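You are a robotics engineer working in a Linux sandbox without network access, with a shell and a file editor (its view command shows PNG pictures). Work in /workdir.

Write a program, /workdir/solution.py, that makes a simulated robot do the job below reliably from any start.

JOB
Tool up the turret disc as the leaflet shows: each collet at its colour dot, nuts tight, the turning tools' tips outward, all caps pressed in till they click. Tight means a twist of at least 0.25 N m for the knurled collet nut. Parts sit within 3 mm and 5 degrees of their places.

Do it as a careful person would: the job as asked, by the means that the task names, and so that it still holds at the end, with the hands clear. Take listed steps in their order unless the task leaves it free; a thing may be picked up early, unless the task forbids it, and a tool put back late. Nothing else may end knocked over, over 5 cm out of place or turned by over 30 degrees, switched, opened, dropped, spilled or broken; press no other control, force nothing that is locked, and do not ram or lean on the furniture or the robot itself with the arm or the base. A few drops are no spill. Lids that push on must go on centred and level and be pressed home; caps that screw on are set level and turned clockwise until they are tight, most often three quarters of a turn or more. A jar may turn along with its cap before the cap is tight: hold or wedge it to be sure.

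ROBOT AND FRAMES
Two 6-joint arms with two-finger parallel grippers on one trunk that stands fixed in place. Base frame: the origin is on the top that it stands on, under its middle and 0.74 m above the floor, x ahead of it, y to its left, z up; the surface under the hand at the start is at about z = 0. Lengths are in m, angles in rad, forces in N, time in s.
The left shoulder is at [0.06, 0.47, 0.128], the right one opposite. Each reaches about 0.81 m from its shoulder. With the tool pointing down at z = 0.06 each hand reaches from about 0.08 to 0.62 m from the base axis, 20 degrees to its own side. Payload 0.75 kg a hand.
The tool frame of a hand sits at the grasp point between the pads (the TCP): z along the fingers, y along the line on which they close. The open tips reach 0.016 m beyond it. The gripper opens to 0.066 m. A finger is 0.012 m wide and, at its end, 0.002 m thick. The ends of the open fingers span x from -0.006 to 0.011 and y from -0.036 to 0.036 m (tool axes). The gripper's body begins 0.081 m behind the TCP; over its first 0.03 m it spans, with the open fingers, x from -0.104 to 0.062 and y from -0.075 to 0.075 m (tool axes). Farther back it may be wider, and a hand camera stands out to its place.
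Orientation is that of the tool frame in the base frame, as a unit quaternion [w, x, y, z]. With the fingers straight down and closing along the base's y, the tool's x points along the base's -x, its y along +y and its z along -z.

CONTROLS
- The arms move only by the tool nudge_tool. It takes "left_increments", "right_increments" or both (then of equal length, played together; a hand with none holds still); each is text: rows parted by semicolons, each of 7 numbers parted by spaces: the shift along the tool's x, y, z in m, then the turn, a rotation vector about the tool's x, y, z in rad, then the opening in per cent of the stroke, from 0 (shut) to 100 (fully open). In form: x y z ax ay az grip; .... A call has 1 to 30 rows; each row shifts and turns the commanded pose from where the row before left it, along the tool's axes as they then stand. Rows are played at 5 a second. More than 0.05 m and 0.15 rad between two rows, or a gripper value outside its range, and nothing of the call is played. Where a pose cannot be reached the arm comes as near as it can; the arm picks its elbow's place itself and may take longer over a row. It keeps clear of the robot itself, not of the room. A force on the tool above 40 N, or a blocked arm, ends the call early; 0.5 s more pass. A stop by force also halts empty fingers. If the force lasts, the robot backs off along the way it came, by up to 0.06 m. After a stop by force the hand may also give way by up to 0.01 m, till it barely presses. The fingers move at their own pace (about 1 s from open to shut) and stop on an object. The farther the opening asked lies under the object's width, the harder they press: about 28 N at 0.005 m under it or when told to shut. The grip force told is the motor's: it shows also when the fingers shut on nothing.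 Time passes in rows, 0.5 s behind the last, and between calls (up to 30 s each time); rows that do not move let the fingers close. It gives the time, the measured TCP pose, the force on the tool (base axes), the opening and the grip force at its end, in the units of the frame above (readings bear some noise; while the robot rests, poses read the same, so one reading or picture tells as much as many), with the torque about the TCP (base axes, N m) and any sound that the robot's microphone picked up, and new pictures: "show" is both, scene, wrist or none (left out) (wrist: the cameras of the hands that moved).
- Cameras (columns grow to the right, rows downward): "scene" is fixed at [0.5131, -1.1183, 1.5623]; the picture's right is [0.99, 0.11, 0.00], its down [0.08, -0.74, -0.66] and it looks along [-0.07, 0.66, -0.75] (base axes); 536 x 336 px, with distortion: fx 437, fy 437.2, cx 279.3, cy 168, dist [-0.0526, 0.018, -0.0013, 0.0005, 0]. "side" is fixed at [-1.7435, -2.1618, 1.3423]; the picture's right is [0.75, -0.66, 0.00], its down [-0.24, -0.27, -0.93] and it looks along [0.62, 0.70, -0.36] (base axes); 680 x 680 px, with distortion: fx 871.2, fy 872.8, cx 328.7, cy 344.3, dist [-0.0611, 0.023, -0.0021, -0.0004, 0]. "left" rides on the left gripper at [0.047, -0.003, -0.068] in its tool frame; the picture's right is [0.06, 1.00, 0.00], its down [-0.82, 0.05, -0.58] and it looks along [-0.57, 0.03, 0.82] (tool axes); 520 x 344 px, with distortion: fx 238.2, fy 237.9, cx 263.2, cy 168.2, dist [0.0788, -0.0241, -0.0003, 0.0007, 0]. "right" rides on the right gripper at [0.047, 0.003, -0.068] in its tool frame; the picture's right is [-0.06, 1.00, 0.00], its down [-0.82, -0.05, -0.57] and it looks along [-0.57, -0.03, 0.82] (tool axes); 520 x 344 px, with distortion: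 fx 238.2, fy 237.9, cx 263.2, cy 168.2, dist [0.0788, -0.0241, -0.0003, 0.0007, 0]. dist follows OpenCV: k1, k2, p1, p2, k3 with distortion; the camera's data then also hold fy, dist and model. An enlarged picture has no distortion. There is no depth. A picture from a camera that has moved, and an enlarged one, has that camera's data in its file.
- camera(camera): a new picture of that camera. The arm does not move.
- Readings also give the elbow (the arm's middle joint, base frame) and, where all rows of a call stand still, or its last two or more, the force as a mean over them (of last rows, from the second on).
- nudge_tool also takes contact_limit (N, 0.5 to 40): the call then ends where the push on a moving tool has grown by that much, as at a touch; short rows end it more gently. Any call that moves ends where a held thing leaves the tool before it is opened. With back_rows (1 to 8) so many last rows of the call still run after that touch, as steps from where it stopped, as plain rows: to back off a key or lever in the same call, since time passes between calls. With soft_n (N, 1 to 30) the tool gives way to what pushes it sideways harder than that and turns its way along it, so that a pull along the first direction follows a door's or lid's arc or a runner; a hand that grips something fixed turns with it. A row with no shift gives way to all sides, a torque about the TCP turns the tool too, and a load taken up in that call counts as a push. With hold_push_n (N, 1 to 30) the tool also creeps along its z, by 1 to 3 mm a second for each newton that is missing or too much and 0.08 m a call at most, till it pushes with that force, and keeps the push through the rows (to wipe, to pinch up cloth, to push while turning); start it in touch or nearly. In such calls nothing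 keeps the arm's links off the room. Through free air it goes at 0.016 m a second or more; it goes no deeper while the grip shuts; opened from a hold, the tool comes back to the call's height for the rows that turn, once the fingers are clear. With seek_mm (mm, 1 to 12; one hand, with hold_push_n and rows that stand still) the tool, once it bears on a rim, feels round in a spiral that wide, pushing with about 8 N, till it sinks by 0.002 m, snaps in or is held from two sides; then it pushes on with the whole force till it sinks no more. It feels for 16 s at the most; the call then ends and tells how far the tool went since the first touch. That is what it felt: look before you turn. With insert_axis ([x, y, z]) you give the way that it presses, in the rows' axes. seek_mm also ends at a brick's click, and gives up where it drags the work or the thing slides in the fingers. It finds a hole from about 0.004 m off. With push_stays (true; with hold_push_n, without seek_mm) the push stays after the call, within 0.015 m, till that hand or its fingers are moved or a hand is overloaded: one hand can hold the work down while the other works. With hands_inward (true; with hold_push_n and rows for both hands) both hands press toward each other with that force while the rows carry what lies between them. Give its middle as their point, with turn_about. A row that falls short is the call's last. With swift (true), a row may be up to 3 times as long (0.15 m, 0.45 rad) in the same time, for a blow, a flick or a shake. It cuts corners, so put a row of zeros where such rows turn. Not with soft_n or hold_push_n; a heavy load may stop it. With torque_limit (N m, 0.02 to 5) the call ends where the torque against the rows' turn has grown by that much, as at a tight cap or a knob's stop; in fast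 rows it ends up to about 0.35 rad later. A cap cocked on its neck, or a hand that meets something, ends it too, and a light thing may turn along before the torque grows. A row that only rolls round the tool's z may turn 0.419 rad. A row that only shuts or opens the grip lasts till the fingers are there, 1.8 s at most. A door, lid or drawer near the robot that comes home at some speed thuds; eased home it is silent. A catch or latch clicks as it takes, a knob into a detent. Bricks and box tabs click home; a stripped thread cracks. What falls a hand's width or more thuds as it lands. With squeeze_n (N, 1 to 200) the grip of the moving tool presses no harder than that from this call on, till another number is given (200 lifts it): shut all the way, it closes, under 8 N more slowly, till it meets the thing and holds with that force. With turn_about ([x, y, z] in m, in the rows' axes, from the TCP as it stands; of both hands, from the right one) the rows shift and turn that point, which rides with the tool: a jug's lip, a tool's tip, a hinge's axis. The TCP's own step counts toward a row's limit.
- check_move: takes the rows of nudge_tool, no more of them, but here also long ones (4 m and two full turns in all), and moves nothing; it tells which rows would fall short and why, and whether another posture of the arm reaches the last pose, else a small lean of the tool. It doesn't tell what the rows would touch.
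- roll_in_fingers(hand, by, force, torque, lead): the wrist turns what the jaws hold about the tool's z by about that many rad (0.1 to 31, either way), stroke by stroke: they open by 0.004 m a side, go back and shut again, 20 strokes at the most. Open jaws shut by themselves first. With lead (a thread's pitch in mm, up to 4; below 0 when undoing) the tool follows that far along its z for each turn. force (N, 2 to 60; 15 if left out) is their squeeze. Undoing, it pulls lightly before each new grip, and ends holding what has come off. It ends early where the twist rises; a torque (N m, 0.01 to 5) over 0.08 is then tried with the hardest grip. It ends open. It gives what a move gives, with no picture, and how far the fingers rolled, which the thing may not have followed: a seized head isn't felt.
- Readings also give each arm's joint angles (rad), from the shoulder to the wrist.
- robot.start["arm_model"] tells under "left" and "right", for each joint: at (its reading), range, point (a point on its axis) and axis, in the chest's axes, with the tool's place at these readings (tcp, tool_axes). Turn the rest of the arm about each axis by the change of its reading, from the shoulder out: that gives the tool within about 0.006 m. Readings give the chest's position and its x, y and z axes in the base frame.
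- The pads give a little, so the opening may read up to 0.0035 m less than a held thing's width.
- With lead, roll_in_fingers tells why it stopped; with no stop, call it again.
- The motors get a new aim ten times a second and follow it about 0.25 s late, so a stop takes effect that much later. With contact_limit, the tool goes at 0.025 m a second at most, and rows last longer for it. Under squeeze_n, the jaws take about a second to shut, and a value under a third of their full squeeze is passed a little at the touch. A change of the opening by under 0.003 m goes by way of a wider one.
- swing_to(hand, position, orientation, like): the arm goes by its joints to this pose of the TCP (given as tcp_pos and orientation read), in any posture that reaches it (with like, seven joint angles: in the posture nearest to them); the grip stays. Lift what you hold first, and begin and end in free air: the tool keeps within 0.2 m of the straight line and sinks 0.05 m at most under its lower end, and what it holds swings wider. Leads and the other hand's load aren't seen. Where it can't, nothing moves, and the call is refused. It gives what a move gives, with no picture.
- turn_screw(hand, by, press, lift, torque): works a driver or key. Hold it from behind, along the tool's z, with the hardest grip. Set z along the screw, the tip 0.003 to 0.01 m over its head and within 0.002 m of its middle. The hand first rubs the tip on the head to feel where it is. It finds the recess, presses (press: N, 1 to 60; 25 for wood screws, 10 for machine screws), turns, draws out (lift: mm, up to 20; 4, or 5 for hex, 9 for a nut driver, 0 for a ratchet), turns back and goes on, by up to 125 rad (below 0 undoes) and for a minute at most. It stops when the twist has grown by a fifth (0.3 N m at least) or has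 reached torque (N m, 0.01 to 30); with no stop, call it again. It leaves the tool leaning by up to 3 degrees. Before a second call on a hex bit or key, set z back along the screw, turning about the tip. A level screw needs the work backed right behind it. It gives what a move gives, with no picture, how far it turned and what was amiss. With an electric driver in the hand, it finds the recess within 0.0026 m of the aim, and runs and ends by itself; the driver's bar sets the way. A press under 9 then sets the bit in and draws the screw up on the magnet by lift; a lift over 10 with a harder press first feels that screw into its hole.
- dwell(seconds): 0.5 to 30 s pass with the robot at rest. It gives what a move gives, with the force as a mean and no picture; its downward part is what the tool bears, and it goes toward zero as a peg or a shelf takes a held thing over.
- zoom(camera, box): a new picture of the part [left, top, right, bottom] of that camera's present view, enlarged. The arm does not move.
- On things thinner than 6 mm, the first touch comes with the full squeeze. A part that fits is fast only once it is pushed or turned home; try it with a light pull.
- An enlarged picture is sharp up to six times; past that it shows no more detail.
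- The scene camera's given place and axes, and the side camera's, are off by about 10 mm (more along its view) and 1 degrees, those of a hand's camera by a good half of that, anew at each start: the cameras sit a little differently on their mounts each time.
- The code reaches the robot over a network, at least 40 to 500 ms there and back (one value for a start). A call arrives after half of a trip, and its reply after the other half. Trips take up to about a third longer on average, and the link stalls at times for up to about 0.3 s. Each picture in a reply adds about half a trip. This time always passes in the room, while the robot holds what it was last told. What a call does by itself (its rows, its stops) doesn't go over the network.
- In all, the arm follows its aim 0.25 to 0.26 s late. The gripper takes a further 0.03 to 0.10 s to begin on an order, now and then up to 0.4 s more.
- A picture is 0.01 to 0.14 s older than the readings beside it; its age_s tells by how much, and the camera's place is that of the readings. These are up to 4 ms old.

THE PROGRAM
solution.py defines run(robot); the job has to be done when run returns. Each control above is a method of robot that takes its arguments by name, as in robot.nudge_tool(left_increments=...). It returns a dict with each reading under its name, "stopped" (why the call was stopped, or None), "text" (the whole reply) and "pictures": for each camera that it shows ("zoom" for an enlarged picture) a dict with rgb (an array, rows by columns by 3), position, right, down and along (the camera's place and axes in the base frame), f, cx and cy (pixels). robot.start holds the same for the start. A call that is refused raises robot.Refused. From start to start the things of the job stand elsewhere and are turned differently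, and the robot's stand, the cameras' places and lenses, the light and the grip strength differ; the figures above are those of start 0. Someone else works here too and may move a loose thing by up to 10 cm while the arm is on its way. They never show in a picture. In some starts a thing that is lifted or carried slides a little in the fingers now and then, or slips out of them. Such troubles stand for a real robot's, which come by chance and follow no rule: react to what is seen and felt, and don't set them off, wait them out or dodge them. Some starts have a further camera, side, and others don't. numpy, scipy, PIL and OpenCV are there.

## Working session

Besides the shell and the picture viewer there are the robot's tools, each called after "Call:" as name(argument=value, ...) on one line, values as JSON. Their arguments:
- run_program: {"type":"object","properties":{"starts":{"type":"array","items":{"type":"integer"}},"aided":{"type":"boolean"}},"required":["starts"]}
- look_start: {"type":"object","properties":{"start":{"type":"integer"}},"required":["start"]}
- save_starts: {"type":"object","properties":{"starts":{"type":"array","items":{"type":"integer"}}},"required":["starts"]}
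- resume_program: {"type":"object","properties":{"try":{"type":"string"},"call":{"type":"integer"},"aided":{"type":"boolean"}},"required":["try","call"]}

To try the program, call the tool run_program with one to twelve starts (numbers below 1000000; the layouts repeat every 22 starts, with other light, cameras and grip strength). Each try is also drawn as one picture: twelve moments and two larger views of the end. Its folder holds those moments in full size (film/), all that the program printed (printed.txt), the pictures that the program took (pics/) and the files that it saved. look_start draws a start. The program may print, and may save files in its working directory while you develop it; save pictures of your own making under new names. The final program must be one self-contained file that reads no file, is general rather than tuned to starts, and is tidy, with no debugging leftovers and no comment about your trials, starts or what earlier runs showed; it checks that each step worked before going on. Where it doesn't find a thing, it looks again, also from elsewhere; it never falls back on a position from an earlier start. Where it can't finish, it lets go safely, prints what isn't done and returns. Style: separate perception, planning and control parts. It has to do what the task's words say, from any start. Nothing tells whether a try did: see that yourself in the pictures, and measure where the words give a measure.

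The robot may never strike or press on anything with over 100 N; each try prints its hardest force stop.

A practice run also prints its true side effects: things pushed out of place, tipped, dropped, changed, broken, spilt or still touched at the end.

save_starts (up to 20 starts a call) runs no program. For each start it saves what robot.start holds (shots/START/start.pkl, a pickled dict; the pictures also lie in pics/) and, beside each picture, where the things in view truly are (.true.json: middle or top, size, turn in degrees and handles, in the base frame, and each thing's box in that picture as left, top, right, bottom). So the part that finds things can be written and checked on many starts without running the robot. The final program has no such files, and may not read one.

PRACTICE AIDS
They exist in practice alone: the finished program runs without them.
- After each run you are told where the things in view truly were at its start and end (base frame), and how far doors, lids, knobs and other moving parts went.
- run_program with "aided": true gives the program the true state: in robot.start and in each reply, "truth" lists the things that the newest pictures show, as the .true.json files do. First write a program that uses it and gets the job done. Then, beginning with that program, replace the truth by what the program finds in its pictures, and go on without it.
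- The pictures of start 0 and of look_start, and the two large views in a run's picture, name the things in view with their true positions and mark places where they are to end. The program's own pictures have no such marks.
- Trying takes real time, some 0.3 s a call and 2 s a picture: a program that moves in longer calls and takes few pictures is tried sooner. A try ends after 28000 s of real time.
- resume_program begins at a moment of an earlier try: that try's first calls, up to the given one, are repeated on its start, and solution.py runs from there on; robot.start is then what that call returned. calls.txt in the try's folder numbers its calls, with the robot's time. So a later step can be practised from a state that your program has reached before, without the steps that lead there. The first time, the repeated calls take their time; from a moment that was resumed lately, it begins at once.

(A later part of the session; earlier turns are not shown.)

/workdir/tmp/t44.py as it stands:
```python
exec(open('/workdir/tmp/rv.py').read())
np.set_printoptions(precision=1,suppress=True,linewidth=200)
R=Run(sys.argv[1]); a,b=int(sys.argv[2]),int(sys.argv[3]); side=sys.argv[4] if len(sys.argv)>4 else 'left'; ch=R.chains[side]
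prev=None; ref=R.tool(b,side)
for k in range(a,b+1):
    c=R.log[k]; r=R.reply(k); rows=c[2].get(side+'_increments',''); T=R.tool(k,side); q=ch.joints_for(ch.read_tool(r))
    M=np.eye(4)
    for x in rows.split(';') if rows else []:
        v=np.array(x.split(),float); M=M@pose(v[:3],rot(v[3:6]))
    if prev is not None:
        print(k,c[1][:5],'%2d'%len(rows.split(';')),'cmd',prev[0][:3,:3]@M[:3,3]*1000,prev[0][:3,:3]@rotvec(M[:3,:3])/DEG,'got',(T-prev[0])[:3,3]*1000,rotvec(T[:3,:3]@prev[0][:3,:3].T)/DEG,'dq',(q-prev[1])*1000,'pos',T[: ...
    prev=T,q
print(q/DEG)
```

```bash
cd /workdir && cat src/r_handling.py && cat src/q_scout.py
```

```text
# =============================================================================
# Control: taking, passing on and letting go
# =============================================================================

class Handler:
    PRESENT, HELD = 0.33, 0.33

    def __init__(self, crew):
        self.crew, self.world = crew, crew.world

    def pick(self, thing, hold):
        """Take a thing from where it rests and lift it clear, unless it turns out to need another grasp."""
        arm = self.crew.arm_for(hold)
        thing.frame, arm.opening = hold.frame, hold.opening
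        self.crew.go(arm, hold.tool @ shift(z=-BACK_OFF))
        self.confirm(arm, thing)
        if thing.shape.moved(hold.frame, thing.frame) > 7 * MM:
            return
        obstacles = Obstacles(self.world.bodies(thing))
        rise = next((z for z in (0.04, 0.06) if obstacles.clearance(thing.shape, shift(z=z) @ thing.frame) > 4 * MM), 0.08)
        self.grab(arm, thing, hold.grasp)
        self.take_up(arm, thing, hold.grasp)
        if not arm.glide(shift(z=rise) @ arm.tool, UP, step=0.014, give=0.03):
            raise Trouble(f"the {thing.kind.name} does not come up")

    def confirm(self, arm, thing):
        view = arm.zoom(apply(thing.frame, thing.shape.middle + 1.3 * (thing.shape.corners - thing.shape.middle)), 4)
        score, frame = sight_resting(self.world, view, thing)
        if score < self.PRESENT:
            raise Trouble(f"the {thing.kind.name} is not where it was seen", thing.middle)
        thing.frame = frame

    def grab(self, arm, thing, grasp):
        """Bring the open fingers round a thing and shut them."""
        self.reach(arm, thing, thing.frame @ grasp.frame)
        self.shut(arm, thing, grasp.width)

    @staticmethod
    def reach(arm, thing, tool):
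        arm.move([tool @ shift(z=-0.026)], straight=True, speed=0.1)
        if not arm.glide(tool @ shift(z=-MM), tool[:3, 2], PAD[:3, 3], step=6 * MM, give=7 * MM):
            raise Trouble(f"something keeps the {arm.side} hand from the {thing.kind.name}", thing.middle)

    @staticmethod
    def shut(arm, thing, width):
        arm.set_opening(0)
        if not -4 < arm.gap - width < 2:
            raise Trouble(f"the fingers shut to {arm.gap:.0f} mm on the {thing.kind.name}", thing.middle)

    @staticmethod
    def take_up(arm, thing, grasp):
        arm.held, arm.grasp = thing, grasp._replace(held=True)
        arm.grip = between_fingers(inverse(arm.tool) @ thing.frame, grasp)

    def check_grip(self, arm):
        """Look how the held part sits in the fingers; in doubt, against a second background too."""
        thing, known, start = arm.held, between_fingers(arm.grip, arm.grasp), arm.tool
        corners = apply(thing.frame, thing.shape.corners)
        views = [arm.zoom(np.vstack([corners, corners - UP * 0.8 * slide_range(thing.shape)]), 4)]
        score, grip = sight_held(views, thing.shape, known)
        if score < self.HELD or thing.shape.moved(known, grip) > 4 * MM:
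            self.crew.travel(arm, shift(*unit(arm.chain.shoulder - start[:3, 3]) * (0.035, 0.035, 0) + 0.025 * UP) @ start)
            corners = apply(thing.frame, thing.shape.corners)
            views.append(arm.zoom(np.vstack([corners, corners - UP * slide_range(thing.shape)]), 2.5))
            score, grip = sight_held(views, thing.shape, known)
            self.crew.travel(arm, start)
        arm.grip, arm.sure = grip if score > 0.8 * self.HELD else known, score > self.HELD
        thing.frame = arm.tool @ arm.grip

    @staticmethod
    def let_go(arm, opening, back_off=True):
        """Open the fingers and draw the hand back."""
        arm.held = None
        arm.set_opening(opening)
        if back_off:
            tool = arm.tool
            arm.glide(tool @ shift(z=-0.03), -tool[:3, 2], step=0.016, give=0.02)
            arm.move([tool @ shift(z=-BACK_OFF)], straight=True, speed=0.12)

    def draw_clear(self, arm):
        """Take a hand that is among the things, or at the other hand, out the way it came."""
        other = self.crew.other(arm)
        bodies = self.world.bodies(arm.held) + ([] if arm.held else [(hand_shape(round(other.gap)), other.tool)])
        cramped = Obstacles(bodies).clearance_along(arm.moving_bodies(), [arm.tool]) < 0.015
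        if arm.held and cramped:
            arm.glide(shift(z=0.04) @ arm.tool, UP, give=0.03)
        elif not arm.held and (cramped or arm.opening == 0):
            self.let_go(arm, arm.opening or min(arm.STROKE, arm.gap + 12), cramped)

    def set_down(self, hold):
        """Put the held part on the table."""
        arm = self.crew.arm_for(hold)
        self.crew.go(arm, raised(arm.chain, shift(z=0.02) @ hold.frame @ inverse(arm.grip), RUN_UP))
        self.check_grip(arm)
        tool, thing = hold.frame @ inverse(arm.grip), arm.held
        arm.move([shift(z=0.02) @ tool], straight=True, speed=0.07)
        if arm.glide(shift(z=4 * MM) @ tool, -UP, step=6 * MM):
            arm.glide(shift(z=-(4 if arm.sure else 12) * MM) @ tool, -UP, step=4 * MM, give=4 * MM, guided=True)
        arm.relax()
        if arm.sure and arm.tool[2, 3] > tool[2, 3] + 8 * MM:
            raise Trouble(f"something lies where the {thing.kind.name} was to be put down", thing.middle)
        thing.frame = shift(*(thing.frame - hold.frame)[:2, 3]) @ hold.frame
        self.let_go(arm, hold.opening)

    def hand_over(self, giving, taking):
        """Pass the held part to the other hand."""
        giver, taker = self.crew.arm_for(giving), self.crew.arm_for(taking)
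        thing = giver.held
        self.crew.go(giver, giving.tool)
        self.check_grip(giver)
        taker.opening = taking.opening
        self.crew.travel(taker, thing.frame @ taking.grasp.frame @ shift(z=-BACK_OFF))
        view = taker.zoom(apply(thing.frame, thing.shape.corners), 4)
        thing.frame = sight_offered(view, thing, giver.moving_bodies()[0][0], giver.tool).frame
        self.grab(taker, thing, taking.grasp)
        self.take_up(taker, thing, taking.grasp)
        self.let_go(giver, giving.opening)
        self.crew.park(giver)
# =============================================================================
# Control: looking about
# =============================================================================

class Scout:
    """Takes the hands' cameras round the table and keeps the world up to date."""

    def __init__(self, crew):
        self.crew, self.world = crew, crew.world
        self.eyes = []       # where the present search has looked from
        self.overview = []   # the wide views that the survey starts from

    def tour(self, arm, places, stops, *apart_from):
        """Bring an arm to one good viewpoint after another; yields its lookout at each."""
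        lookout = Lookout(arm.lens, places, self.world.bodies(*apart_from), self.eyes)
        for _ in range(stops):
            tool = lookout.next(arm.tool)
            if tool is None:
                return
            self.crew.go(arm, tool)
            if arm.opening < arm.STROKE:
                arm.set_opening(arm.STROKE)
            yield lookout

    def share(self, spots):
        """For each empty hand, the spots that lie nearer to it than to another."""
        arms = [arm for arm in self.crew.arms if not arm.held]
        nearest = np.argmin([np.linalg.norm(spots - arm.chain.shoulder, axis=1) for arm in arms], axis=0)
        return [(arm, nearest == i) for i, arm in enumerate(arms) if (nearest == i).any()]

    def sweep(self, stops, near=None, within=None):
        """Wide views that cover the table as far as the arms reach, or a part of it."""
        spots = self.world.grid[::8, ::8][self.world.on_table[::8, ::8]]
        spots = spots[np.linalg.norm(spots - near * (1, 1, 0), axis=1) < within] if near is not None else spots
        spots = spots + UP * (self.world.ground(spots) + 0.02)[:, None]
        views = []
        for arm, mine in self.share(spots):
            mine &= np.linalg.norm(spots - arm.chain.shoulder, axis=1) < 0.7
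            if mine.any():
                for lookout in self.tour(arm, spots[mine, None], stops):
                    views.append(arm.view())
                    if lookout.wanted.max() < 0.15:
                        break
        return views

    def close_ups(self, spots, radius=0.045, *apart_from):
        """Enlarged views of each spot, from two sides at least."""
        spots, views = np.array(spots), []
        for arm, mine in self.share(spots):
            places = np.array([ring_round(spot, radius) for spot in spots[mine]])
            counts = np.zeros(len(places))
            for lookout in self.tour(arm, places, 2 + len(places), *apart_from):
                due = (lookout.seen > 0.2 * lookout.seen.max()) & (counts < 2)
                while due.any():
                    views.append(arm.zoom(places[np.argmax(due * lookout.seen)], 3.5))
                    shown = views[-1].shows(views[-1].pixels(places.reshape(-1, 3))).reshape(len(places), -1).all(axis=1)
                    shown[np.argmax(due * lookout.seen)] = True
                    counts += shown & due
                    due &= ~shown
                lookout.wanted = (counts < 2) / (1 + 0.5 * counts)
        return views

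    def calibrate(self):
        """Sweep the table, and learn the arms' errors from the disc; returns the views."""
        survey = Survey(self.world, [arm.chain for arm in self.crew.arms])
        for arm in self.crew.arms:
            arm.move([shift(z=VANTAGE_HEIGHT - arm.tool[2, 3]) @ arm.tool], straight=True)
        views = self.sweep(12)
        for arm in self.crew.arms:
            survey.learn_camera([view for view in views if view.chain is arm.chain])
        survey.find_disc(views)
        for arm in self.crew.arms if survey.disc else ():
            arm.lens.relocate()
            views += [arm.view() for _ in self.tour(arm, [ring_round(survey.disc.frame[:3, 3] + UP * 0.02, 0.06)], 6)]
        if not survey.find_disc(views):
            self.eyes += [view.frame[:3, 3] for view in views]
            raise Trouble("the disc was not seen by both hands")
        survey.refine(views)
        self.world.find_table(views)
        self.find_fixtures([LEAFLET], views)
        close = []
        for arm in self.crew.arms:
            for tool in working_poses(arm.lens, survey.disc.frame, Obstacles(self.world.bodies())):
                self.crew.go(arm, tool)
                close.append(arm.view())
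            survey.refine(close)
        survey.refine(close + views)
        return views

    def survey(self):
        """Find everything that the job needs, and what stands in its way."""
        self.overview = self.overview or self.calibrate()
        self.take_stock(self.overview)
        self.hunt(PARTS, 1)
        self.overview = []
        return True

    def missing(self, kinds):
        return list((Counter(kinds) - Counter(thing.kind for thing in self.world.things)).elements())

    def hunt(self, kinds, rounds):
        """Search the whole table, from new viewpoints each round, while one of these things is lacking."""
        for _ in range(rounds):
            if self.missing(kinds):
                self.take_stock(self.sweep(14))

    def look_again(self, spot):
        """Forget the loose things round a spot, and find them anew."""
        held = [arm.held for arm in self.crew.arms]
        stale = [thing for thing in self.world.things if thing.kind in (*PARTS, PLATE, RACK) and not thing.fitted
                 and thing not in held and np.linalg.norm((thing.middle - spot)[:2]) < 0.11 + thing.shape.radius]
        stale += [thing for thing in self.world.things if self.world.rack_round(thing.frame) in stale and thing not in held]
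        views = self.sweep(6, spot, 0.22)
        self.world.things = [thing for thing in self.world.things if thing not in stale]
        self.take_stock(views, spot, 0.35)

    def find_fixtures(self, kinds, views):
        for kind in self.missing(kinds):
            if not Search(self.world, views).find([kind])[0]:
                views += self.sweep(8)
                Search(self.world, views).find([kind])
        self.crew.lowest = TRAVEL_HEIGHT

    def take_stock(self, views, near=None, within=None):
        """Find whatever the world lacks, starting from these wide views."""
        self.find_fixtures([LEAFLET, PLATE, RACK], views)
        for rack in self.world.all_of(RACK):
            if self.missing(RACKED) and (near is None or np.linalg.norm(rack.middle - near) < within):
                close = self.close_ups(apply(rack.frame, [(0, y, 0.015) for y in (-0.07, 0, 0.07)]), 0.055)
                Search(self.world, close).find_racked(self.missing(RACKED), rack)
                views += close
        if self.missing(PARTS):
            views += self.find(self.missing(PARTS), views, near, within)
        self.eyes = self.eyes + [view.frame[:3, 3] for view in views] if self.missing(PARTS) else []

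    def find(self, kinds, views, near=None, within=None):
        """Search wide views for things, and enter those that close-ups bear out; returns the close-ups."""
        sighted, doubtful = Search(self.world, views).find(kinds, near, within)
        spots = [thing.middle for thing in sighted]
        for _, kind, frame in doubtful:
            spot = apply(frame, kind.shape.middle)
            if len(spots) < len(kinds) + 1 and all(np.linalg.norm(spot - other) > 0.03 for other in spots):
                spots.append(spot)
        close = self.close_ups(spots, 0.045, *sighted) if spots else []
        self.world.things = [thing for thing in self.world.things if thing not in sighted]
        if close:
            Search(self.world, close).find(kinds, near, within)
        return close
```

```bash
cd /workdir && cat tmp/show.py | head -30; ls runs/040_start159/*.png | grep -i "n0[34]" | head -40; python tmp/t44.py 040_start159 341 400 left | cut -c1-200
```

```text
import sys,glob,cv2,numpy as np
run=sys.argv[1]; ims=[]
for n in sys.argv[3:]:
    f=glob.glob('/workdir/runs/%s/n%04d_*.png'%(run,int(n)))[0]
    im=(np.clip((cv2.imread(f)/255.)**0.7,0,1)*255).astype(np.uint8); im=cv2.resize(im,None,fx=1.25,fy=1.25,interpolation=cv2.INTER_CUBIC)
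    cv2.putText(im,f.split('/')[-1][1:-4],(4,16),0,0.55,(0,255,255),2); ims.append(im)
nc=int(sys.argv[2]); h=max(i.shape[0] for i in ims); w=max(i.shape[1] for i in ims)
ims=[np.pad(i,((0,h-i.shape[0]),(0,w-i.shape[1]),(0,0))) for i in ims]
while len(ims)%nc: ims.append(np.zeros_like(ims[0]))
cv2.imwrite('/workdir/tmp/v.png',np.vstack([np.hstack(ims[i:i+nc]) for i in range(0,len(ims),nc)]))
runs/040_start159/n0309_held.png
runs/040_start159/n0311_seat.png
runs/040_start159/n0330_pre.png
runs/040_start159/n0343_held.png
runs/040_start159/n0345_seat.png
runs/040_start159/n0356_held.png
runs/040_start159/n0358_seat.png
runs/040_start159/n0383_held.png
runs/040_start159/n0385_seat.png
runs/040_start159/n0408_held.png
runs/040_start159/n0410_held.png
runs/040_start159/n0413_seat.png
runs/040_start159/n0427_held.png
runs/040_start159/n0429_held.png
runs/040_start159/n0431_seat.png
runs/040_start159/n0453_held.png
runs/040_start159/n0475_held.png
342 nudge 13 cmd [-109.6 -272.1   57.4] [ 1.6 -0.3  3. ] got [-122.9 -266.6   64.1] [ 1.8 -1.9  2.8] dq [-619.7  183.2 -527.8  463.3  250.2 -880. ] pos [433.1 -20.8 160.4] F [-9.4 13.7 -8.4] 
343 zoom  1 cmd [0. 0. 0.] [0. 0. 0.] got [0. 0. 0.] [0. 0. 0.] dq [0. 0. 0. 0. 0. 0.] pos [433.1 -20.8 160.4] F [-9.4 13.7 -8.4] 
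344 nudge  2 cmd [  7.9  -1.7 -30. ] [-1.7 -1.   0.4] got [  9.3  -2.4 -26.4] [-1.7 -1.3  0.4] dq [  10.    12.4   78.8    7.4 -128.2  -11.9] pos [442.4 -23.2 134. ] F [ 0.  -1.9 -0.7] 
345 camer  1 cmd [0. 0. 0.] [0. 0. 0.] got [0. 0. 0.] [0. 0. 0.] dq [0. 0. 0. 0. 0. 0.] pos [442.4 -23.2 134. ] F [ 0.  -1.9 -0.7] 
346 nudge  1 cmd [-0.3 -3.6 -3.8] [0. 0. 0.] got [-0.4 -0.  -9.6] [0.4 0.5 0.1] dq [-0.3 11.8  7.7 -0.2 -8.1 -3.4] pos [442.  -23.2 124.3] F [-7.2 10.5 -5.4] 
347 nudge  1 cmd [ 0.5 -3.9 -3.9] [0. 0. 0.] got [ 1.  -4.3 -4.8] [0. 0. 0.] dq [ -3.3  20.2 -19.6   2.   -0.2  -4.1] pos [443.  -27.6 119.5] F [-8.6 12.5 -6. ] 
348 nudge  1 cmd [-0.7  0.3 -3.8] [0. 0. 0.] got [ 1.3 -1.9  1.1] [-0.6 -0.5  0.1] dq [ -0.6  -0.1   1.2   3.3 -14.5  -5.9] pos [444.3 -29.4 120.7] F [ 1.4 -1.2  0.5] 
349 nudge  1 cmd [-2.5  2.7 -4.1] [0. 0. 0.] got [-1.5  1.9 -8.6] [ 0.4  0.3 -0.1] dq [ -0.    0.6  24.9   0.6 -16.6  -0.9] pos [442.8 -27.6 112. ] F [ 4.3 -7.   4. ] 
350 nudge  1 cmd [-0.6  0.5 -4. ] [0. 0. 0.] got [ 0.  -0.1 -0.1] [-0.2 -0.3  0. ] dq [ -0.5  -3.5   8.7   2.8 -11.   -2.7] pos [442.8 -27.6 111.9] F [ 5.2 -6.3  5.6] 
351 nudge  1 cmd [ 3.  -1.7  6.8] [0. 0. 0.] got [-0.4  0.9  2.6] [0.3 0.1 0. ] dq [-0.2 -2.2 -6.5  0.7 14.   0.9] pos [442.4 -26.7 114.5] F [-8.5 11.3 -6.7] 
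352 nudge  1 cmd [-1.5  1.7  9. ] [0. 0. 0.] got [-1.2  1.3 -0.9] [ 0.5  0.5 -0. ] dq [ 0.2  0.8 -2.2 -3.2 12.7  2.6] pos [441.2 -25.5 113.6] F [-1.8  2.7 -7.1] 
353 nudge  1 cmd [-0.1  0.4  9.9] [0. 0. 0.] got [-0.8  1.   4.7] [ 0.6  0.4 -0. ] dq [ -0.    0.2 -19.9  -2.7  31.5   5.2] pos [440.4 -24.5 118.3] F [-1.6  2.2 -8.7] 
354 nudge  1 cmd [ 0.6 -0.8  5.3] [0. 0. 0.] got [ 0.4 -0.3  5.3] [-0.  0. -0.] dq [  0.3  -0.8 -16.5  -1.6  17.    2.9] pos [440.8 -24.8 123.6] F [-2.9  2.8 -9.8] 
355 nudge  3 cmd [ 3.2  2.8 48. ] [-2.2 -1.5 -0.1] got [ 0.9 -1.7 40.4] [-1.4 -1.1 -0.4] dq [  0.6 -26.6 -77.6  -8.4  71.4  17.4] pos [441.6 -26.4 164. ] F [  2.  -4. -10.] 
356 zoom  1 cmd [0. 0. 0.] [0. 0. 0.] got [0. 0. 0.] [0. 0. 0.] dq [0. 0. 0. 0. 0. 0.] pos [441.6 -26.4 164. ] F [  2.  -4. -10.] 
357 nudge  2 cmd [ -2.8   2.2 -33.3] [-0.6 -0.4  0. ] got [ -1.5   1.2 -29.2] [-0.8 -0.3 -0.1] dq [   0.8  -12.   123.2    2.1 -126.   -11.5] pos [440.1 -25.3 134.8] F [ 12.  -17.   -4.7] 
358 camer  1 cmd [0. 0. 0.] [0. 0. 0.] got [0. 0. 0.] [0. 0. 0.] dq [0. 0. 0. 0. 0. 0.] pos [440.1 -25.3 134.8] F [ 12.  -17.   -4.7] 
359 nudge  1 cmd [ 0.4 -0.4 -4. ] [0. 0. 0.] got [ 0.2 -0.3  0.1] [-0.3 -0.3  0.1] dq [ -1.   -3.6   8.9   4.9 -12.7  -5.9] pos [440.3 -25.5 134.9] F [  9.4 -12.1  -4.3] 
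360 nudge  1 cmd [-0.1  0.1 -4. ] [0. 0. 0.] got [ 0.5 -0.2 -1.9] [-0.3 -0.1 -0.1] dq [  1.2  -0.9   9.8  -1.6 -14.9   1.3] pos [440.9 -25.7 133. ] F [  9.5 -12.1  -3.1] 
361 nudge  1 cmd [-0.8  0.6 -4. ] [0. 0. 0.] got [-1.2  1.6 -6.8] [0.2 0.3 0. ] dq [  0.2  -0.6  21.8   0.  -15.2  -1.8] pos [439.6 -24.2 126.2] F [ 10.2 -14.3  -4.4] 
362 nudge  1 cmd [ 0.7 -1.2 -4. ] [0. 0. 0.] got [ 0.8 -1.1  0.4] [-0.2 -0.3  0. ] dq [-0.4  1.6 -1.9  2.2 -5.5 -1.7] pos [440.4 -25.2 126.6] F [  7.1 -11.   -3.4] 
363 nudge  1 cmd [-0.3  0.1 -4. ] [0. 0. 0.] got [ 0.  -0.1 -1.9] [-0.2 -0.2  0.1] dq [ -0.3  -1.5  10.8   2.4 -14.1  -3.8] pos [440.4 -25.3 124.7] F [  7.5 -10.2  -2.6] 
364 nudge  1 cmd [-0.5  0.4 -4. ] [0. 0. 0.] got [-0.4  1.  -4.6] [-0.1  0.  -0.1] dq [  1.2  -1.7  18.8  -1.9 -18.    2. ] pos [440.  -24.3 120.1] F [ 7.3 -9.6 -4.1] 
365 nudge  1 cmd [-0.  -0.5 -4. ] [0. 0. 0.] got [ 0.6 -0.7 -0.2] [-0.3 -0.2  0.1] dq [-0.5  0.2  2.6  3.4 -8.7 -4.7] pos [440.6 -25.  119.9] F [ 6.5 -7.8 -2.6] 
366 nudge  1 cmd [-0.9  0.3 -4. ] [0. 0. 0.] got [-0.2  0.6 -3.2] [ 0. -0.  0.] dq [  0.4   0.1  10.8   1.  -10.8  -1.3] pos [440.4 -24.4 116.7] F [ 5.2 -6.5 -3.5] 
367 nudge  1 cmd [-0.7 -0.2 -2.2] [0. 0. 0.] got [ 0.2  0.  -0.9] [-0.1 -0.1  0.1] dq [-0.2 -0.1  4.2  2.7 -6.3 -3.2] pos [440.6 -24.4 115.8] F [ 4.3 -5.9 -1.6] 
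368 nudge  1 cmd [-1.  -0.1 -1.3] [0. 0. 0.] got [-0.4  0.8 -2.8] [0.1 0.1 0. ] dq [ 0.6  0.1  8.6 -0.7 -6.5 -0.8] pos [440.3 -23.6 113. ] F [ 4.9 -6.6 -3.4] 
369 nudge  1 cmd [-0.5 -1.  -4. ] [0. 0. 0.] got [ 0.7 -0.9  0.7] [-0.3 -0.3  0.1] dq [-0.5  0.1 -0.1  3.2 -6.5 -3.5] pos [441.  -24.5 113.7] F [ 3.1 -3.8 -1.4] 
370 nudge  1 cmd [-0.  -0.2 -4. ] [0. 0. 0.] got [-0.3  0.2 -3.4] [-0.3 -0.   0.1] dq [  0.5  -0.6  13.8  -0.9 -17.   -2.8] pos [440.7 -24.3 110.3] F [ 2.6 -5.2 -2.1] 
371 nudge  1 cmd [-0.  -0.2 -4. ] [0. 0. 0.] got [-0.1 -0.1 -2.4] [-0.1 -0.1 -0. ] dq [  0.    0.7   7.8   0.3 -11.2  -1.3] pos [440.6 -24.4 107.9] F [ 2.7 -2.9 -1.1] 
372 nudge  1 cmd [-0.1 -0.5 -8. ] [0. 0. 0.] got [ 0.2  0.  -3.3] [-0.2 -0.2  0.1] dq [  0.1   0.8  11.8   3.1 -17.4  -4.4] pos [440.9 -24.4 104.6] F [ 0.  -0.5 -0.2] 
373 nudge  1 cmd [-0.  -0.5 -8. ] [0. 0. 0.] got [ 0.4 -0.3 -6.6] [-0.  -0.1  0. ] dq [ -0.2   7.1  10.9   4.4 -19.4  -4.9] pos [441.2 -24.7  98. ] F [-1.1  0.9  2.5] 
374 nudge  1 cmd [-0.  -0.5 -8. ] [0. 0. 0.] got [  0.4  -0.6 -10. ] [0.2 0.2 0.1] dq [ -0.2  15.2   5.8   2.8 -15.9  -4.8] pos [441.6 -25.3  88. ] F [ 0.3  0.6 -1.9] 
375 nudge  1 cmd [-0.  -0.5 -8. ] [0. 0. 0.] got [ 0.7 -0.3 -5.9] [-0.1 -0.2 -0. ] dq [ -0.    6.8   9.9   6.  -20.3  -5. ] pos [442.2 -25.6  82.1] F [-1.8  2.   3.6] 
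376 nudge  1 cmd [ 1.3 -0.5  5.7] [0. 0. 0.] got [-0.1 -0.  -0.1] [ 0.1  0.1 -0.1] dq [ 0.4  0.7 -1.7 -3.1  2.6  4.4] pos [442.1 -25.6  82. ] F [-6.5  9.8 -2.7] 
377 nudge  1 cmd [-1.3  1.2 14. ] [0. 0. 0.] got [-0.6  0.4  3.1] [0.5 0.3 0.2] dq [ -1.2  -0.4 -13.9   0.4  24.9  -2.5] pos [441.6 -25.3  85.1] F [  0.4   0.1 -11.6] 
378 nudge  1 cmd [-0.7  0.7 14. ] [0. 0. 0.] got [-0.8  0.2  3.1] [ 0.6  0.5 -0.3] dq [  0.5   1.1 -17.7 -10.2  28.9  13.9] pos [440.8 -25.1  88.2] F [  7.9  -9.5 -19.4] 
379 nudge  1 cmd [ 0.2  0.4 14. ] [0. 0. 0.] got [-1.   0.9 11.1] [0.5 0.4 0.2] dq [ -0.9  -8.8 -26.7  -3.8  47.6   2.5] pos [439.8 -24.2  99.3] F [  4.1  -6.3 -12.3] 
380 nudge  1 cmd [ 1.3 -0.6 14. ] [0. 0. 0.] got [-0.5  0.2 12.4] [0.3 0.3 0.1] dq [ -0.9  -7.7 -31.2  -3.1  46.    2.9] pos [439.3 -24.  111.7] F [  4.7  -3.9 -11.4] 
381 nudge  1 cmd [ 1.9 -0.9 11.9] [0. 0. 0.] got [ 0.6 -1.2 11. ] [ 0.2  0.  -0.1] dq [ -0.4  -0.5 -37.3  -3.7  40.3   7.8] pos [439.9 -25.2 122.7] F [  2.6  -3.1 -11.1] 
382 nudge  3 cmd [ 3.4  2.1 45.1] [-0.7 -0.6 -0.1] got [-0.  -0.5 45.1] [-0.6 -0.6 -0.2] dq [  -0.6  -25.9 -100.4   -7.9  110.    17.5] pos [439.9 -25.7 167.8] F [ 2.7 -4.3 -9.5] 
383 zoom  1 cmd [0. 0. 0.] [0. 0. 0.] got [0. 0. 0.] [0. 0. 0.] dq [0. 0. 0. 0. 0. 0.] pos [439.9 -25.7 167.8] F [ 2.7 -4.3 -9.5] 
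384 nudge  3 cmd [ -3.2   2.1 -45.5] [ 2.2  1.9 -0.2] got [ -0.7   1.5 -15.1] [ 0.1  0.2 -0.2] dq [  1.6  -1.3  51.3  -0.9 -46.3   0.2] pos [439.2 -24.2 152.7] F [ 0.3 -0.9 -0.8] 
385 camer  1 cmd [0. 0. 0.] [0. 0. 0.] got [0. 0. 0.] [0. 0. 0.] dq [0. 0. 0. 0. 0. 0.] pos [439.2 -24.2 152.7] F [ 0.3 -0.9 -0.8] 
386 nudge  1 cmd [-1.1  1.5 -4.1] [0. 0. 0.] got [ -1.3   1.7 -10.5] [ 0.3  0.2 -0.1] dq [  0.4  -1.   34.6   0.2 -27.4  -1.2] pos [437.9 -22.5 142.2] F [ 3.2 -5.  -1.7] 
387 nudge  1 cmd [ 0.5 -0.4 -4. ] [0. 0. 0.] got [ 0.2 -0.3 -2.3] [-0.1 -0.1 -0. ] dq [  0.3   0.9   7.1  -0.2 -10.6  -0.7] pos [438.1 -22.8 139.9] F [ 2.9 -3.8 -0.8] 
388 nudge  1 cmd [ 0.2  0.1 -4. ] [0. 0. 0.] got [-0.4  0.4 -4. ] [ 0.1  0.1 -0.1] dq [  0.4   0.9  11.1  -1.2 -10.3   1.5] pos [437.7 -22.4 135.9] F [ 1.4 -2.5 -2.8] 
389 nudge  1 cmd [ 0.6 -0.4 -4. ] [0. 0. 0.] got [ 1.4 -0.1 -1.4] [-0.4 -0.2  0. ] dq [  2.2  -0.4   8.   -0.4 -15.4   0. ] pos [439.2 -22.5 134.5] F [ 0.8 -0.9 -1.4] 
390 nudge  1 cmd [-1.  0. -4.] [0. 0. 0.] got [-0.8  1.1 -5.2] [0.2 0.1 0.1] dq [ -0.4  -0.4  17.1   2.7 -13.4  -4. ] pos [438.4 -21.4 129.3] F [ 1.5 -2.3 -1. ] 
391 nudge  1 cmd [-0.1 -1.2 -3.9] [0. 0. 0.] got [ 0.9 -0.7 -0.8] [-0.2 -0.2  0.1] dq [ 0.4  1.9  1.2  1.2 -8.  -1.8] pos [439.3 -22.1 128.5] F [ 1.2 -0.4 -0.8] 
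392 nudge  1 cmd [-1.2 -0.3 -4. ] [0. 0. 0.] got [-0.3  1.2 -4.7] [-0.   0.1  0.3] dq [  0.4  -1.2  17.9   3.  -16.4  -7.4] pos [439.1 -20.9 123.8] F [ 0.7 -0.5 -0.6] 
393 nudge  1 cmd [-0.9 -1.5 -3.9] [0. 0. 0.] got [ 0.3 -0.9 -3.6] [ 0.1 -0.   0. ] dq [-1.2  6.8  0.1  3.8 -5.7 -3.6] pos [439.4 -21.9 120.2] F [ 1.  -1.  -0.8] 
394 nudge  1 cmd [-1.3 -0.6 -2.7] [0. 0. 0.] got [-1.2 -0.4 -3. ] [0. 0. 0.] dq [-2.3  0.7  8.9  2.7 -9.3 -4.7] pos [438.2 -22.3 117.2] F [ 1.8 -0.8 -0.8] 
395 nudge  1 cmd [-0.1 -0.2 -4. ] [0. 0. 0.] got [ 0.8 -1.  -3.1] [-0.1 -0.1 -0. ] dq [ 0.4  5.9  1.2 -0.2 -9.7 -0.5] pos [439.  -23.3 114.1] F [-1.7  2.5 -0.3] 
396 nudge  1 cmd [-0.  -0.2 -4. ] [0. 0. 0.] got [ 0.1  0.2 -4.1] [ 0.1 -0.   0. ] dq [-0.3  3.5  7.5  3.7 -9.9 -3.3] pos [439.2 -23.1 110. ] F [ 1.5 -0.2 -0.9] 
397 nudge  1 cmd [-0.  -0.4 -8. ] [0. 0. 0.] got [ 0.5 -0.5 -8.4] [0.  0.1 0. ] dq [  0.4  10.7   9.3   0.7 -18.2  -2.2] pos [439.6 -23.6 101.6] F [ 0.8  0.3 -0.3] 
398 nudge  1 cmd [-0.  -0.4 -8. ] [0. 0. 0.] got [ 0.1 -0.1 -5.1] [-0.  -0.1 -0.1] dq [ -0.1   4.4  10.2   2.7 -16.   -1.4] pos [439.8 -23.7  96.5] F [0.  1.8 2.7] 
399 nudge  1 cmd [-0.  -0.4 -8. ] [0. 0. 0.] got [  0.3  -0.1 -10.2] [ 0. -0.  0.] dq [  0.2  10.9  15.7   3.6 -26.4  -4.9] pos [440.  -23.8  86.3] F [ 1.3 -1.4 -1.3] 
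400 nudge  1 cmd [-0.  -0.2 -3.3] [0. 0. 0.] got [ 0.3 -0.4 -1.7] [-0.  -0.1  0. ] dq [-0.3  2.8  1.5  2.5 -5.8 -2.3] pos [440.4 -24.2  84.6] F [0.  0.2 3.1] 
[-53.8  37.   68.8   7.9  42.7 -10. ]
```

View /workdir/runs/040_start159/film.png

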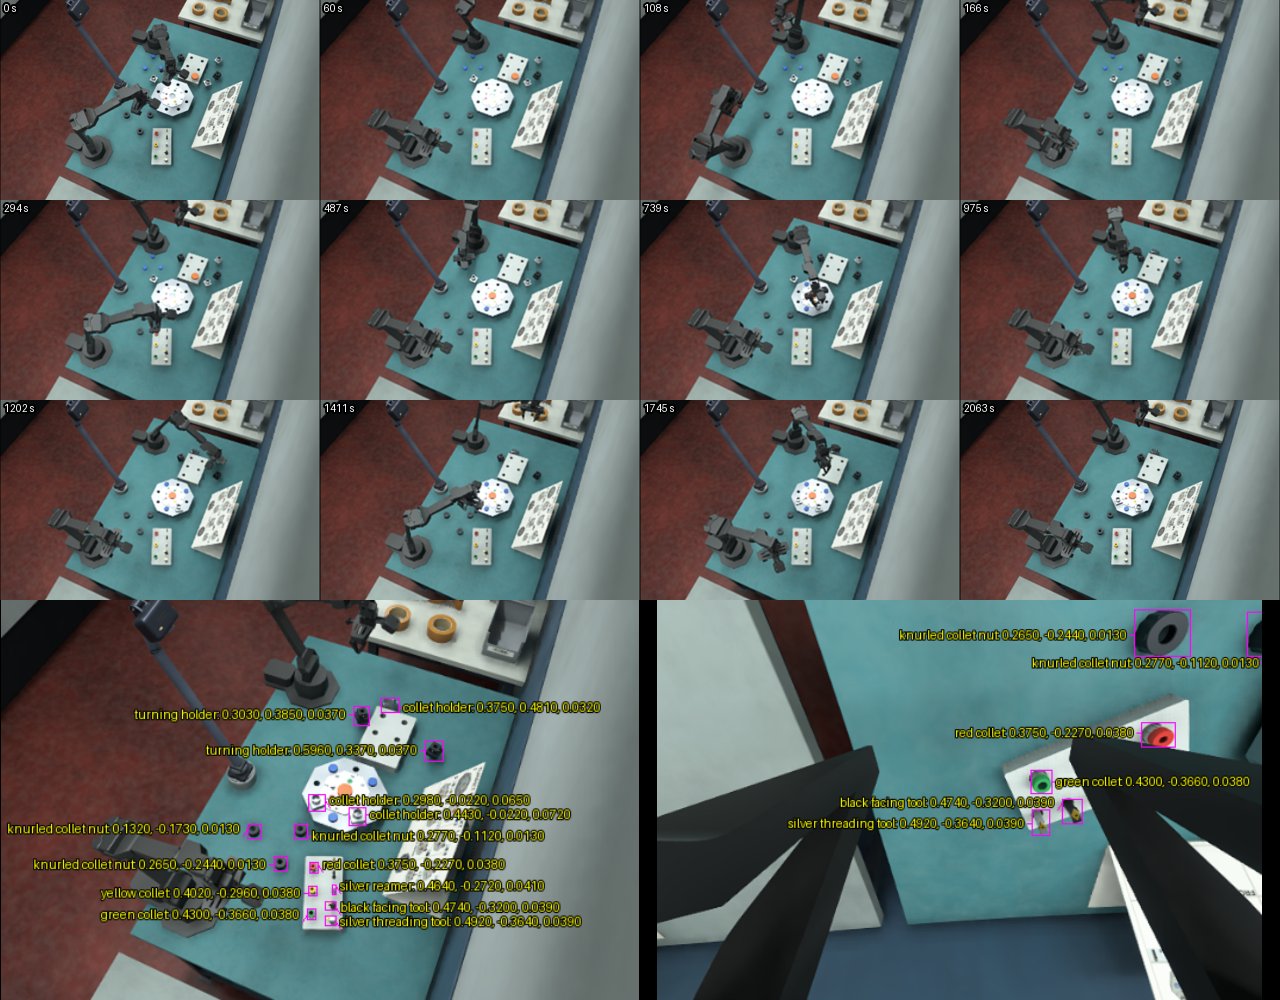

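```bash
cd /workdir && cat src/d_catalogue.py | sed -n 1,400p; python tmp/show.py 040_start159 3 330 343 383 523 565 692
```

```text
# =============================================================================
# The job's things (sizes in millimetres, each part from its foot up)
# =============================================================================

HUB_HEIGHT = 8.5
DISC_LEVEL = 59.8
COLLET_STATIONS = {"red": 2, "yellow": 4, "green": 7}


def station(number, radius=101.7, height=0.0):
    """A station's place on the disc's face, with x pointing outward."""
    return turn(UP, (number - 1) * 45 * DEG) @ shift(radius * MM, 0, height * MM)


def dot(colour):
    return station(COLLET_STATIONS[colour], 46, HUB_HEIGHT)


def disc_shape():
    shape = Shape(4.0).in_colour("grey").prism(regular(8, 133.2), -40, 0, foot=0)
    shape.prism(regular(8, 78), 0, HUB_HEIGHT, foot=0).circle(21, HUB_HEIGHT)
    shape.spacing = 2.5
    for number in range(1, 9):
        shape.circle(10.2, 0, station(number)[:2, 3] / MM)
    for colour in COLLET_STATIONS:
        shape.circle(8.6, HUB_HEIGHT, dot(colour)[:2, 3] / MM, weight=2)
    return shape


def plate_shape():
    shape = Shape(4.0).in_colour("white").prism(rectangle(78.6, 118.9), -36.5, 0, foot=0.3)
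    for centre in itertools.product((-42.1, 42.1), (-82.2, 0, 82.2)):
        shape.circle(10.5, 0, centre)
    return shape


def leaflet_shape():
    shape, face = Shape(8.0).in_colour("white"), (-260, 0, 143)
    corners = np.array([(0, -210, 0), (0, 210, 0), (143, 210, 260), (143, -210, 260)])
    for a, b in zip(corners, np.roll(corners, -1, axis=0)):
        shape.line(a, b, face, face)
    return shape.solid([*corners, (195, -210, 0), (195, 210, 0)])


def mast_shape():
    shape = Shape(6.0).in_colour("grey").lathe([(52, 0), (52, 45)]).in_colour("black").lathe([(45, 45), (34, 115)])
    return shape.solid([(x + back, y, z) for back, z, size in ((0, 100, 22), (-190, 700, 60)) for x, y in regular(8, size)])


def arm_base_shape():
    shape = Shape(5.0).in_colour("black").prism(regular(8, 100), 0, 8).lathe([(66, 8), (63, 80)])
    return shape.lathe([(52, 80), (45, 150)]).box((-185, -60), (-55, 55), (0, 62))


PAD_X = 3.0 * MM
TIP_Z = 16.0 * MM
PAD = shift(PAD_X, 0, TIP_Z - 5 * MM)


@lru_cache(maxsize=None)
def finger_shape(gap):
    """Both fingers in the tool's frame; the edges are those that the camera sees of open ones."""
    shape = Shape(2.0).in_colour("black")
    tip = [(8.1, 0, 16), (8.1, 1.7, 16), (-1.7, 0, 16), (-1.7, 1.7, 16)]
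    middle = [(18.9, 3, -29), (18.9, 15.2, -29), (-9.5, 0, -29), (-9.5, 14, -29)]
    root = [(26, 4, -68), (26, 21, -68), (-16, 0, -68), (-16, 21, -68)]
    for side in (1, -1):
        a, b, c = ((np.array(ring) + (0, gap / 2, 0)) * (1, side, 1) for ring in (tip, middle, root))
        shape.line(a[1], b[1], -UP, -UP).line(a[2], 1.4 * b[2] - 0.4 * a[2], -UP, -UP)
        shape.line(a[0], a[2], -UP, -UP, 4).line(a[0], a[1], -UP, -UP, 4)
        shape.solid([*a, *b]).solid([*b, *c])
    return shape


@lru_cache(maxsize=None)
def hand_shape(gap):
    """The room that the whole hand takes, a little more than it looks."""
    shape = Shape(5.0).box((-26, 33), (-79, 79), (-109, -66)).box((20, 66), (-22, 22), (-100, -61))
    shape.box((-119, -50), (-31, 31), (-146, -84)).box((-60, 39), (-39, 39), (-235, -95))
    shape.spacing = 2.0
    rings = [((8.1, -2), 1.7, 16), ((22, -25), 27, -45), ((26, -26), 30, -68)]
    for side in (1, -1):
        shape.solid([(x, side * (gap / 2 + y), z) for xs, thickness, z in rings for x in xs for y in (0, thickness)])
    return shape


def cap_shape(colour, stem, neck, head, top, bevel):
    shape = Shape(2.0).in_colour(colour).lathe([(stem, 0), (stem, neck)])
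    return shape.lathe([(head, neck), (head, top - bevel), (head - bevel, top)])


def holder_shape(colour):
    shape = Shape(2.5).lathe([(9, 0), (9, 32)], weight=0.5)
    return shape.in_colour(colour).prism(rectangle(23, 23, 2.5), 32, 50)


def collet_shape(colour, mouth):
    shape = Shape(1.5).lathe([(9.5, 0), (12.5, 23.8)], weight=0.5)
    return shape.in_colour(colour).lathe([(12.5, 23.8), (12.5, 33.2), (11.55, 35)]).circle(mouth, 35)


def drill_shape(colour, radius, length, point):
    shape = Shape(2.0).in_colour(colour).lathe([(radius, 0), (radius, length - point)])
    return shape.solid([(x, y, length - point) for x, y in regular(8, radius * 0.9)] + [(0, 0, length)])


def nut_shape():
    shape = Shape(2.0).in_colour("black").lathe([(20.5, 0), (20.5, 25.1), (19.7, 26)])
    return shape.circle(9.2, 26).circle(16, 0, faces=((0, -1), (0, -1)))


def turning_tool_shape(colour, insert):
    shape = Shape(1.5).in_colour(colour).box((-6, 6), (-6, 6), (0, 66)).box((0, 13.5), (-6, 6), (54, 66))
    corners = np.array([(-6, 0, 0), (6, 0, 0), (6, 0, 54), (13.5, 0, 54), (13.5, 0, 66), (-6, 0, 66)])
    faces, side = [-UP, X_AXIS, -UP, X_AXIS, UP, -X_AXIS], 6 * Y_AXIS
    for i, (a, b) in enumerate(zip(corners, np.roll(corners, -1, axis=0))):
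        shape.line(a + side, b + side, faces[i], side).line(a - side, b - side, faces[i], -side)
        shape.line(a - side, a + side, faces[i - 1], faces[i])
    return shape.in_colour("gold").prism(insert, 66, 70).circle(1.9, 70, (11.7, 0), weight=0.5)


class Band(NamedTuple):
    """A stretch of a part's axis that the fingers can take: round, or flat on `sides` sides."""
    bottom: float
    top: float
    width: float
    sides: int = 0
    cost: float = 0.0


class Kind:
    """A sort of thing.

    symmetry is how often it looks the same in a turn about its axis (0: always).
    rests lists the (tilt, spin) in degrees at which it can lie on a level surface; the first is upright,
    which a slender part keeps only in a hole. swing is the range of headings that it may have.
    """

    def __init__(self, name, shape, colour, symmetry, rests=((0, 0),), bands=(), level=None, swing=2 * math.pi):
        self.name, self.shape, self.colour, self.symmetry, self.bands = name, shape, colour, symmetry, bands
        self.rests, self.swing = [], swing
        for tilt, spin in rests:
            tipped = turn(Y_AXIS, tilt * DEG) @ turn(UP, spin * DEG)
            x, y, _ = apply(tipped, shape.middle)
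            height = -apply(tipped, shape.corners)[:, 2].min() if level is None else level
            self.rests.append(shift(-x, -y, height) @ tipped)
        self.level = self.rests[0][2, 3]
        self.stands = np.ptp(shape.corners[shape.corners[:, 2] < MM, 0]) > 15 * MM or len(rests) == 1
        self.free_rests = self.rests if self.stands else self.rests[1:]

    def twins(self, frame, round_count=24):
        """The poses that look the same as the given one."""
        count = self.symmetry or round_count
        return np.array([frame @ turn(UP, 2 * math.pi * k / count) for k in range(count)])

    def headings(self, rest, step):
        """The turns about the vertical that give different looks to a resting pose."""
        upright = abs(rest[2, 2]) > 0.99
        if upright and not self.symmetry:
            return [0.0]
        span = self.swing / (self.symmetry if upright else 1)
        return np.arange(-span / 2, span / 2 - 1e-6, step)


def tilts(*angles):
    return [(angle, 0) for angle in angles]


DISC = Kind("disc", disc_shape(), "grey", 1, level=DISC_LEVEL * MM)
PLATE = Kind("plate", plate_shape(), "white", 2)
RACK = Kind("rack", Shape(3.0).in_colour("white").prism(rectangle(60.1, 117.9), -29, 0, foot=0.3), "white", 2)
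LEAFLET = Kind("leaflet", leaflet_shape(), "white", 1, swing=60 * DEG)
MAST = Kind("mast", mast_shape(), "black", 1)
ARM_BASE = Kind("arm base", arm_base_shape(), "black", 1)

BLUE_CAP = Kind("blue cap", cap_shape("blue", 8.8, 13.5, 16, 24.1, 1.55), "blue", 0,
                tilts(0, 62.6, 90, 180), [Band(13.5, 22.5, 32), Band(0, 13.5, 18, cost=1)])
ORANGE_CAP = Kind("orange cap", cap_shape("orange", 19.9, 10.4, 26, 22.8, 2.1), "orange", 0,
                  tilts(0, 60, 90, 180), [Band(10.4, 21, 52), Band(0, 10.4, 39.8, cost=1)])
CAPS = (BLUE_CAP, ORANGE_CAP)
FLANGE, SHANK = Band(32, 50, 46, 4), Band(0, 32, 18, cost=3)
COLLET_HOLDER = Kind("collet holder", holder_shape("steel").lathe([(16, 50), (16, 73), (15.1, 74)]).circle(13, 74),
                     "steel", 4,
                     tilts(0, 66.4, 90, 108, 180), [FLANGE, Band(50, 73, 32, cost=1.5), SHANK])
TURNING_HOLDER = Kind("turning holder", holder_shape("black").prism(rectangle(16, 16), 50, 74).outline(rectangle(7.2, 7.2), 74),
                      "black", 4, tilts(0, 66.4, 90, 106, 180), [FLANGE, Band(50, 74, 32, 4), SHANK])
HOLDERS = (COLLET_HOLDER, TURNING_HOLDER)
COLLETS = {colour: Kind(colour + " collet", collet_shape(colour, mouth), colour, 0, tilts(0, 86, 180),
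                        [Band(22, 34, 25), Band(0, 20, 22.5, cost=2)])
           for colour, mouth in (("red", 5.2), ("yellow", 6.2), ("green", 7.2))}
SPOT_DRILL = Kind("spot drill", drill_shape("brass", 4, 66, 4), "brass", 0, tilts(0, 90), [Band(0, 62, 8)])
TWIST_DRILL = Kind("twist drill", drill_shape("black", 5, 76, 3), "black", 0, tilts(0, 90), [Band(0, 73, 10)])
REAMER = Kind("reamer", drill_shape("steel", 6, 74, 1), "steel", 0, tilts(0, 90), [Band(0, 73, 12)])
NUT = Kind("nut", nut_shape(), "black", 0, tilts(0, 90, 180), [Band(0, 25, 41.5)])
NUT_OPENING = 54
NUT_LEAD = 1.7
TOOL_RESTS = [(0, 0), (90, 90), (90, -90), (90, 180), (76, 0)]
TOOL_BANDS = [Band(0, 65, 12, 4)]
FACING_TOOL = Kind("facing tool", turning_tool_shape("black", [(23.1, 0), (12, 5.7), (1.9, 0), (12, -5.7)]), "black", 1,
                   TOOL_RESTS, TOOL_BANDS)
THREADING_TOOL = Kind("threading tool", turning_tool_shape("steel", [(21.5, 0), (7.2, 5.9), (7.2, -5.9)]), "steel", 1,
                      TOOL_RESTS, TOOL_BANDS)

# The rack has one row of holes for the collets and one for the tools: where a thing's foot is in each.
RACK_ROWS = [(tuple(COLLETS.values()), [shift(-33 * MM, y * MM, -9 * MM) for y in (-75, 0, 75)]),
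             ((SPOT_DRILL, TWIST_DRILL, REAMER, FACING_TOOL, THREADING_TOOL),
              [shift(32.5 * MM, y * MM, -25 * MM) for y in (-96, -48, 0, 48, 96)])]
RACKED = [kind for row, _ in RACK_ROWS for kind in row]


class Step(NamedTuple):
    """One part's fitting: its station (0: the middle), and its foot's height above the disc there.

    entry is how far it is let in, and proud how much of that is left when its own weight has done its part;
    over is how far before that it is already passing round something.
    """
    kind: Kind
    number: int
    height: float
    entry: float
    proud: float = 0.0
    seat: Kind = DISC
    over: float = 0.0

    @property
    def place(self):
        return station(self.number, height=self.height) if self.number else shift(z=self.height * MM)

    def __str__(self):
        return f"the {self.kind.name} " + (f"at station {self.number}" if self.number else "in the middle")


DRILLS = {"green": REAMER, "yellow": TWIST_DRILL, "red": SPOT_DRILL}
STEPS = ([Step(ORANGE_CAP, 0, 0, 8.5, 2)]
         + [Step(BLUE_CAP, number, -11, 11, 2) for number in (3, 6, 8)]
         + [Step(COLLET_HOLDER, number, -32, 32) for number in (4, 2, 7)]
         + [Step(TURNING_HOLDER, number, -32, 32) for number in (5, 1)]
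         + [Step(COLLETS[colour], COLLET_STATIONS[colour], 18.4, 24, 0, COLLET_HOLDER) for colour in COLLETS]
         + [Step(DRILLS[colour], COLLET_STATIONS[colour], 18, 35.4, 0, COLLETS[colour]) for colour in COLLETS]
         + [Step(NUT, number, 31, 17, 5.5, COLLET_HOLDER, 49) for number in (7, 4, 2)]
         + [Step(FACING_TOOL, 1, 18, 24, 0, TURNING_HOLDER), Step(THREADING_TOOL, 5, 18, 24, 0, TURNING_HOLDER)])
PARTS = [step.kind for step in STEPS]
```

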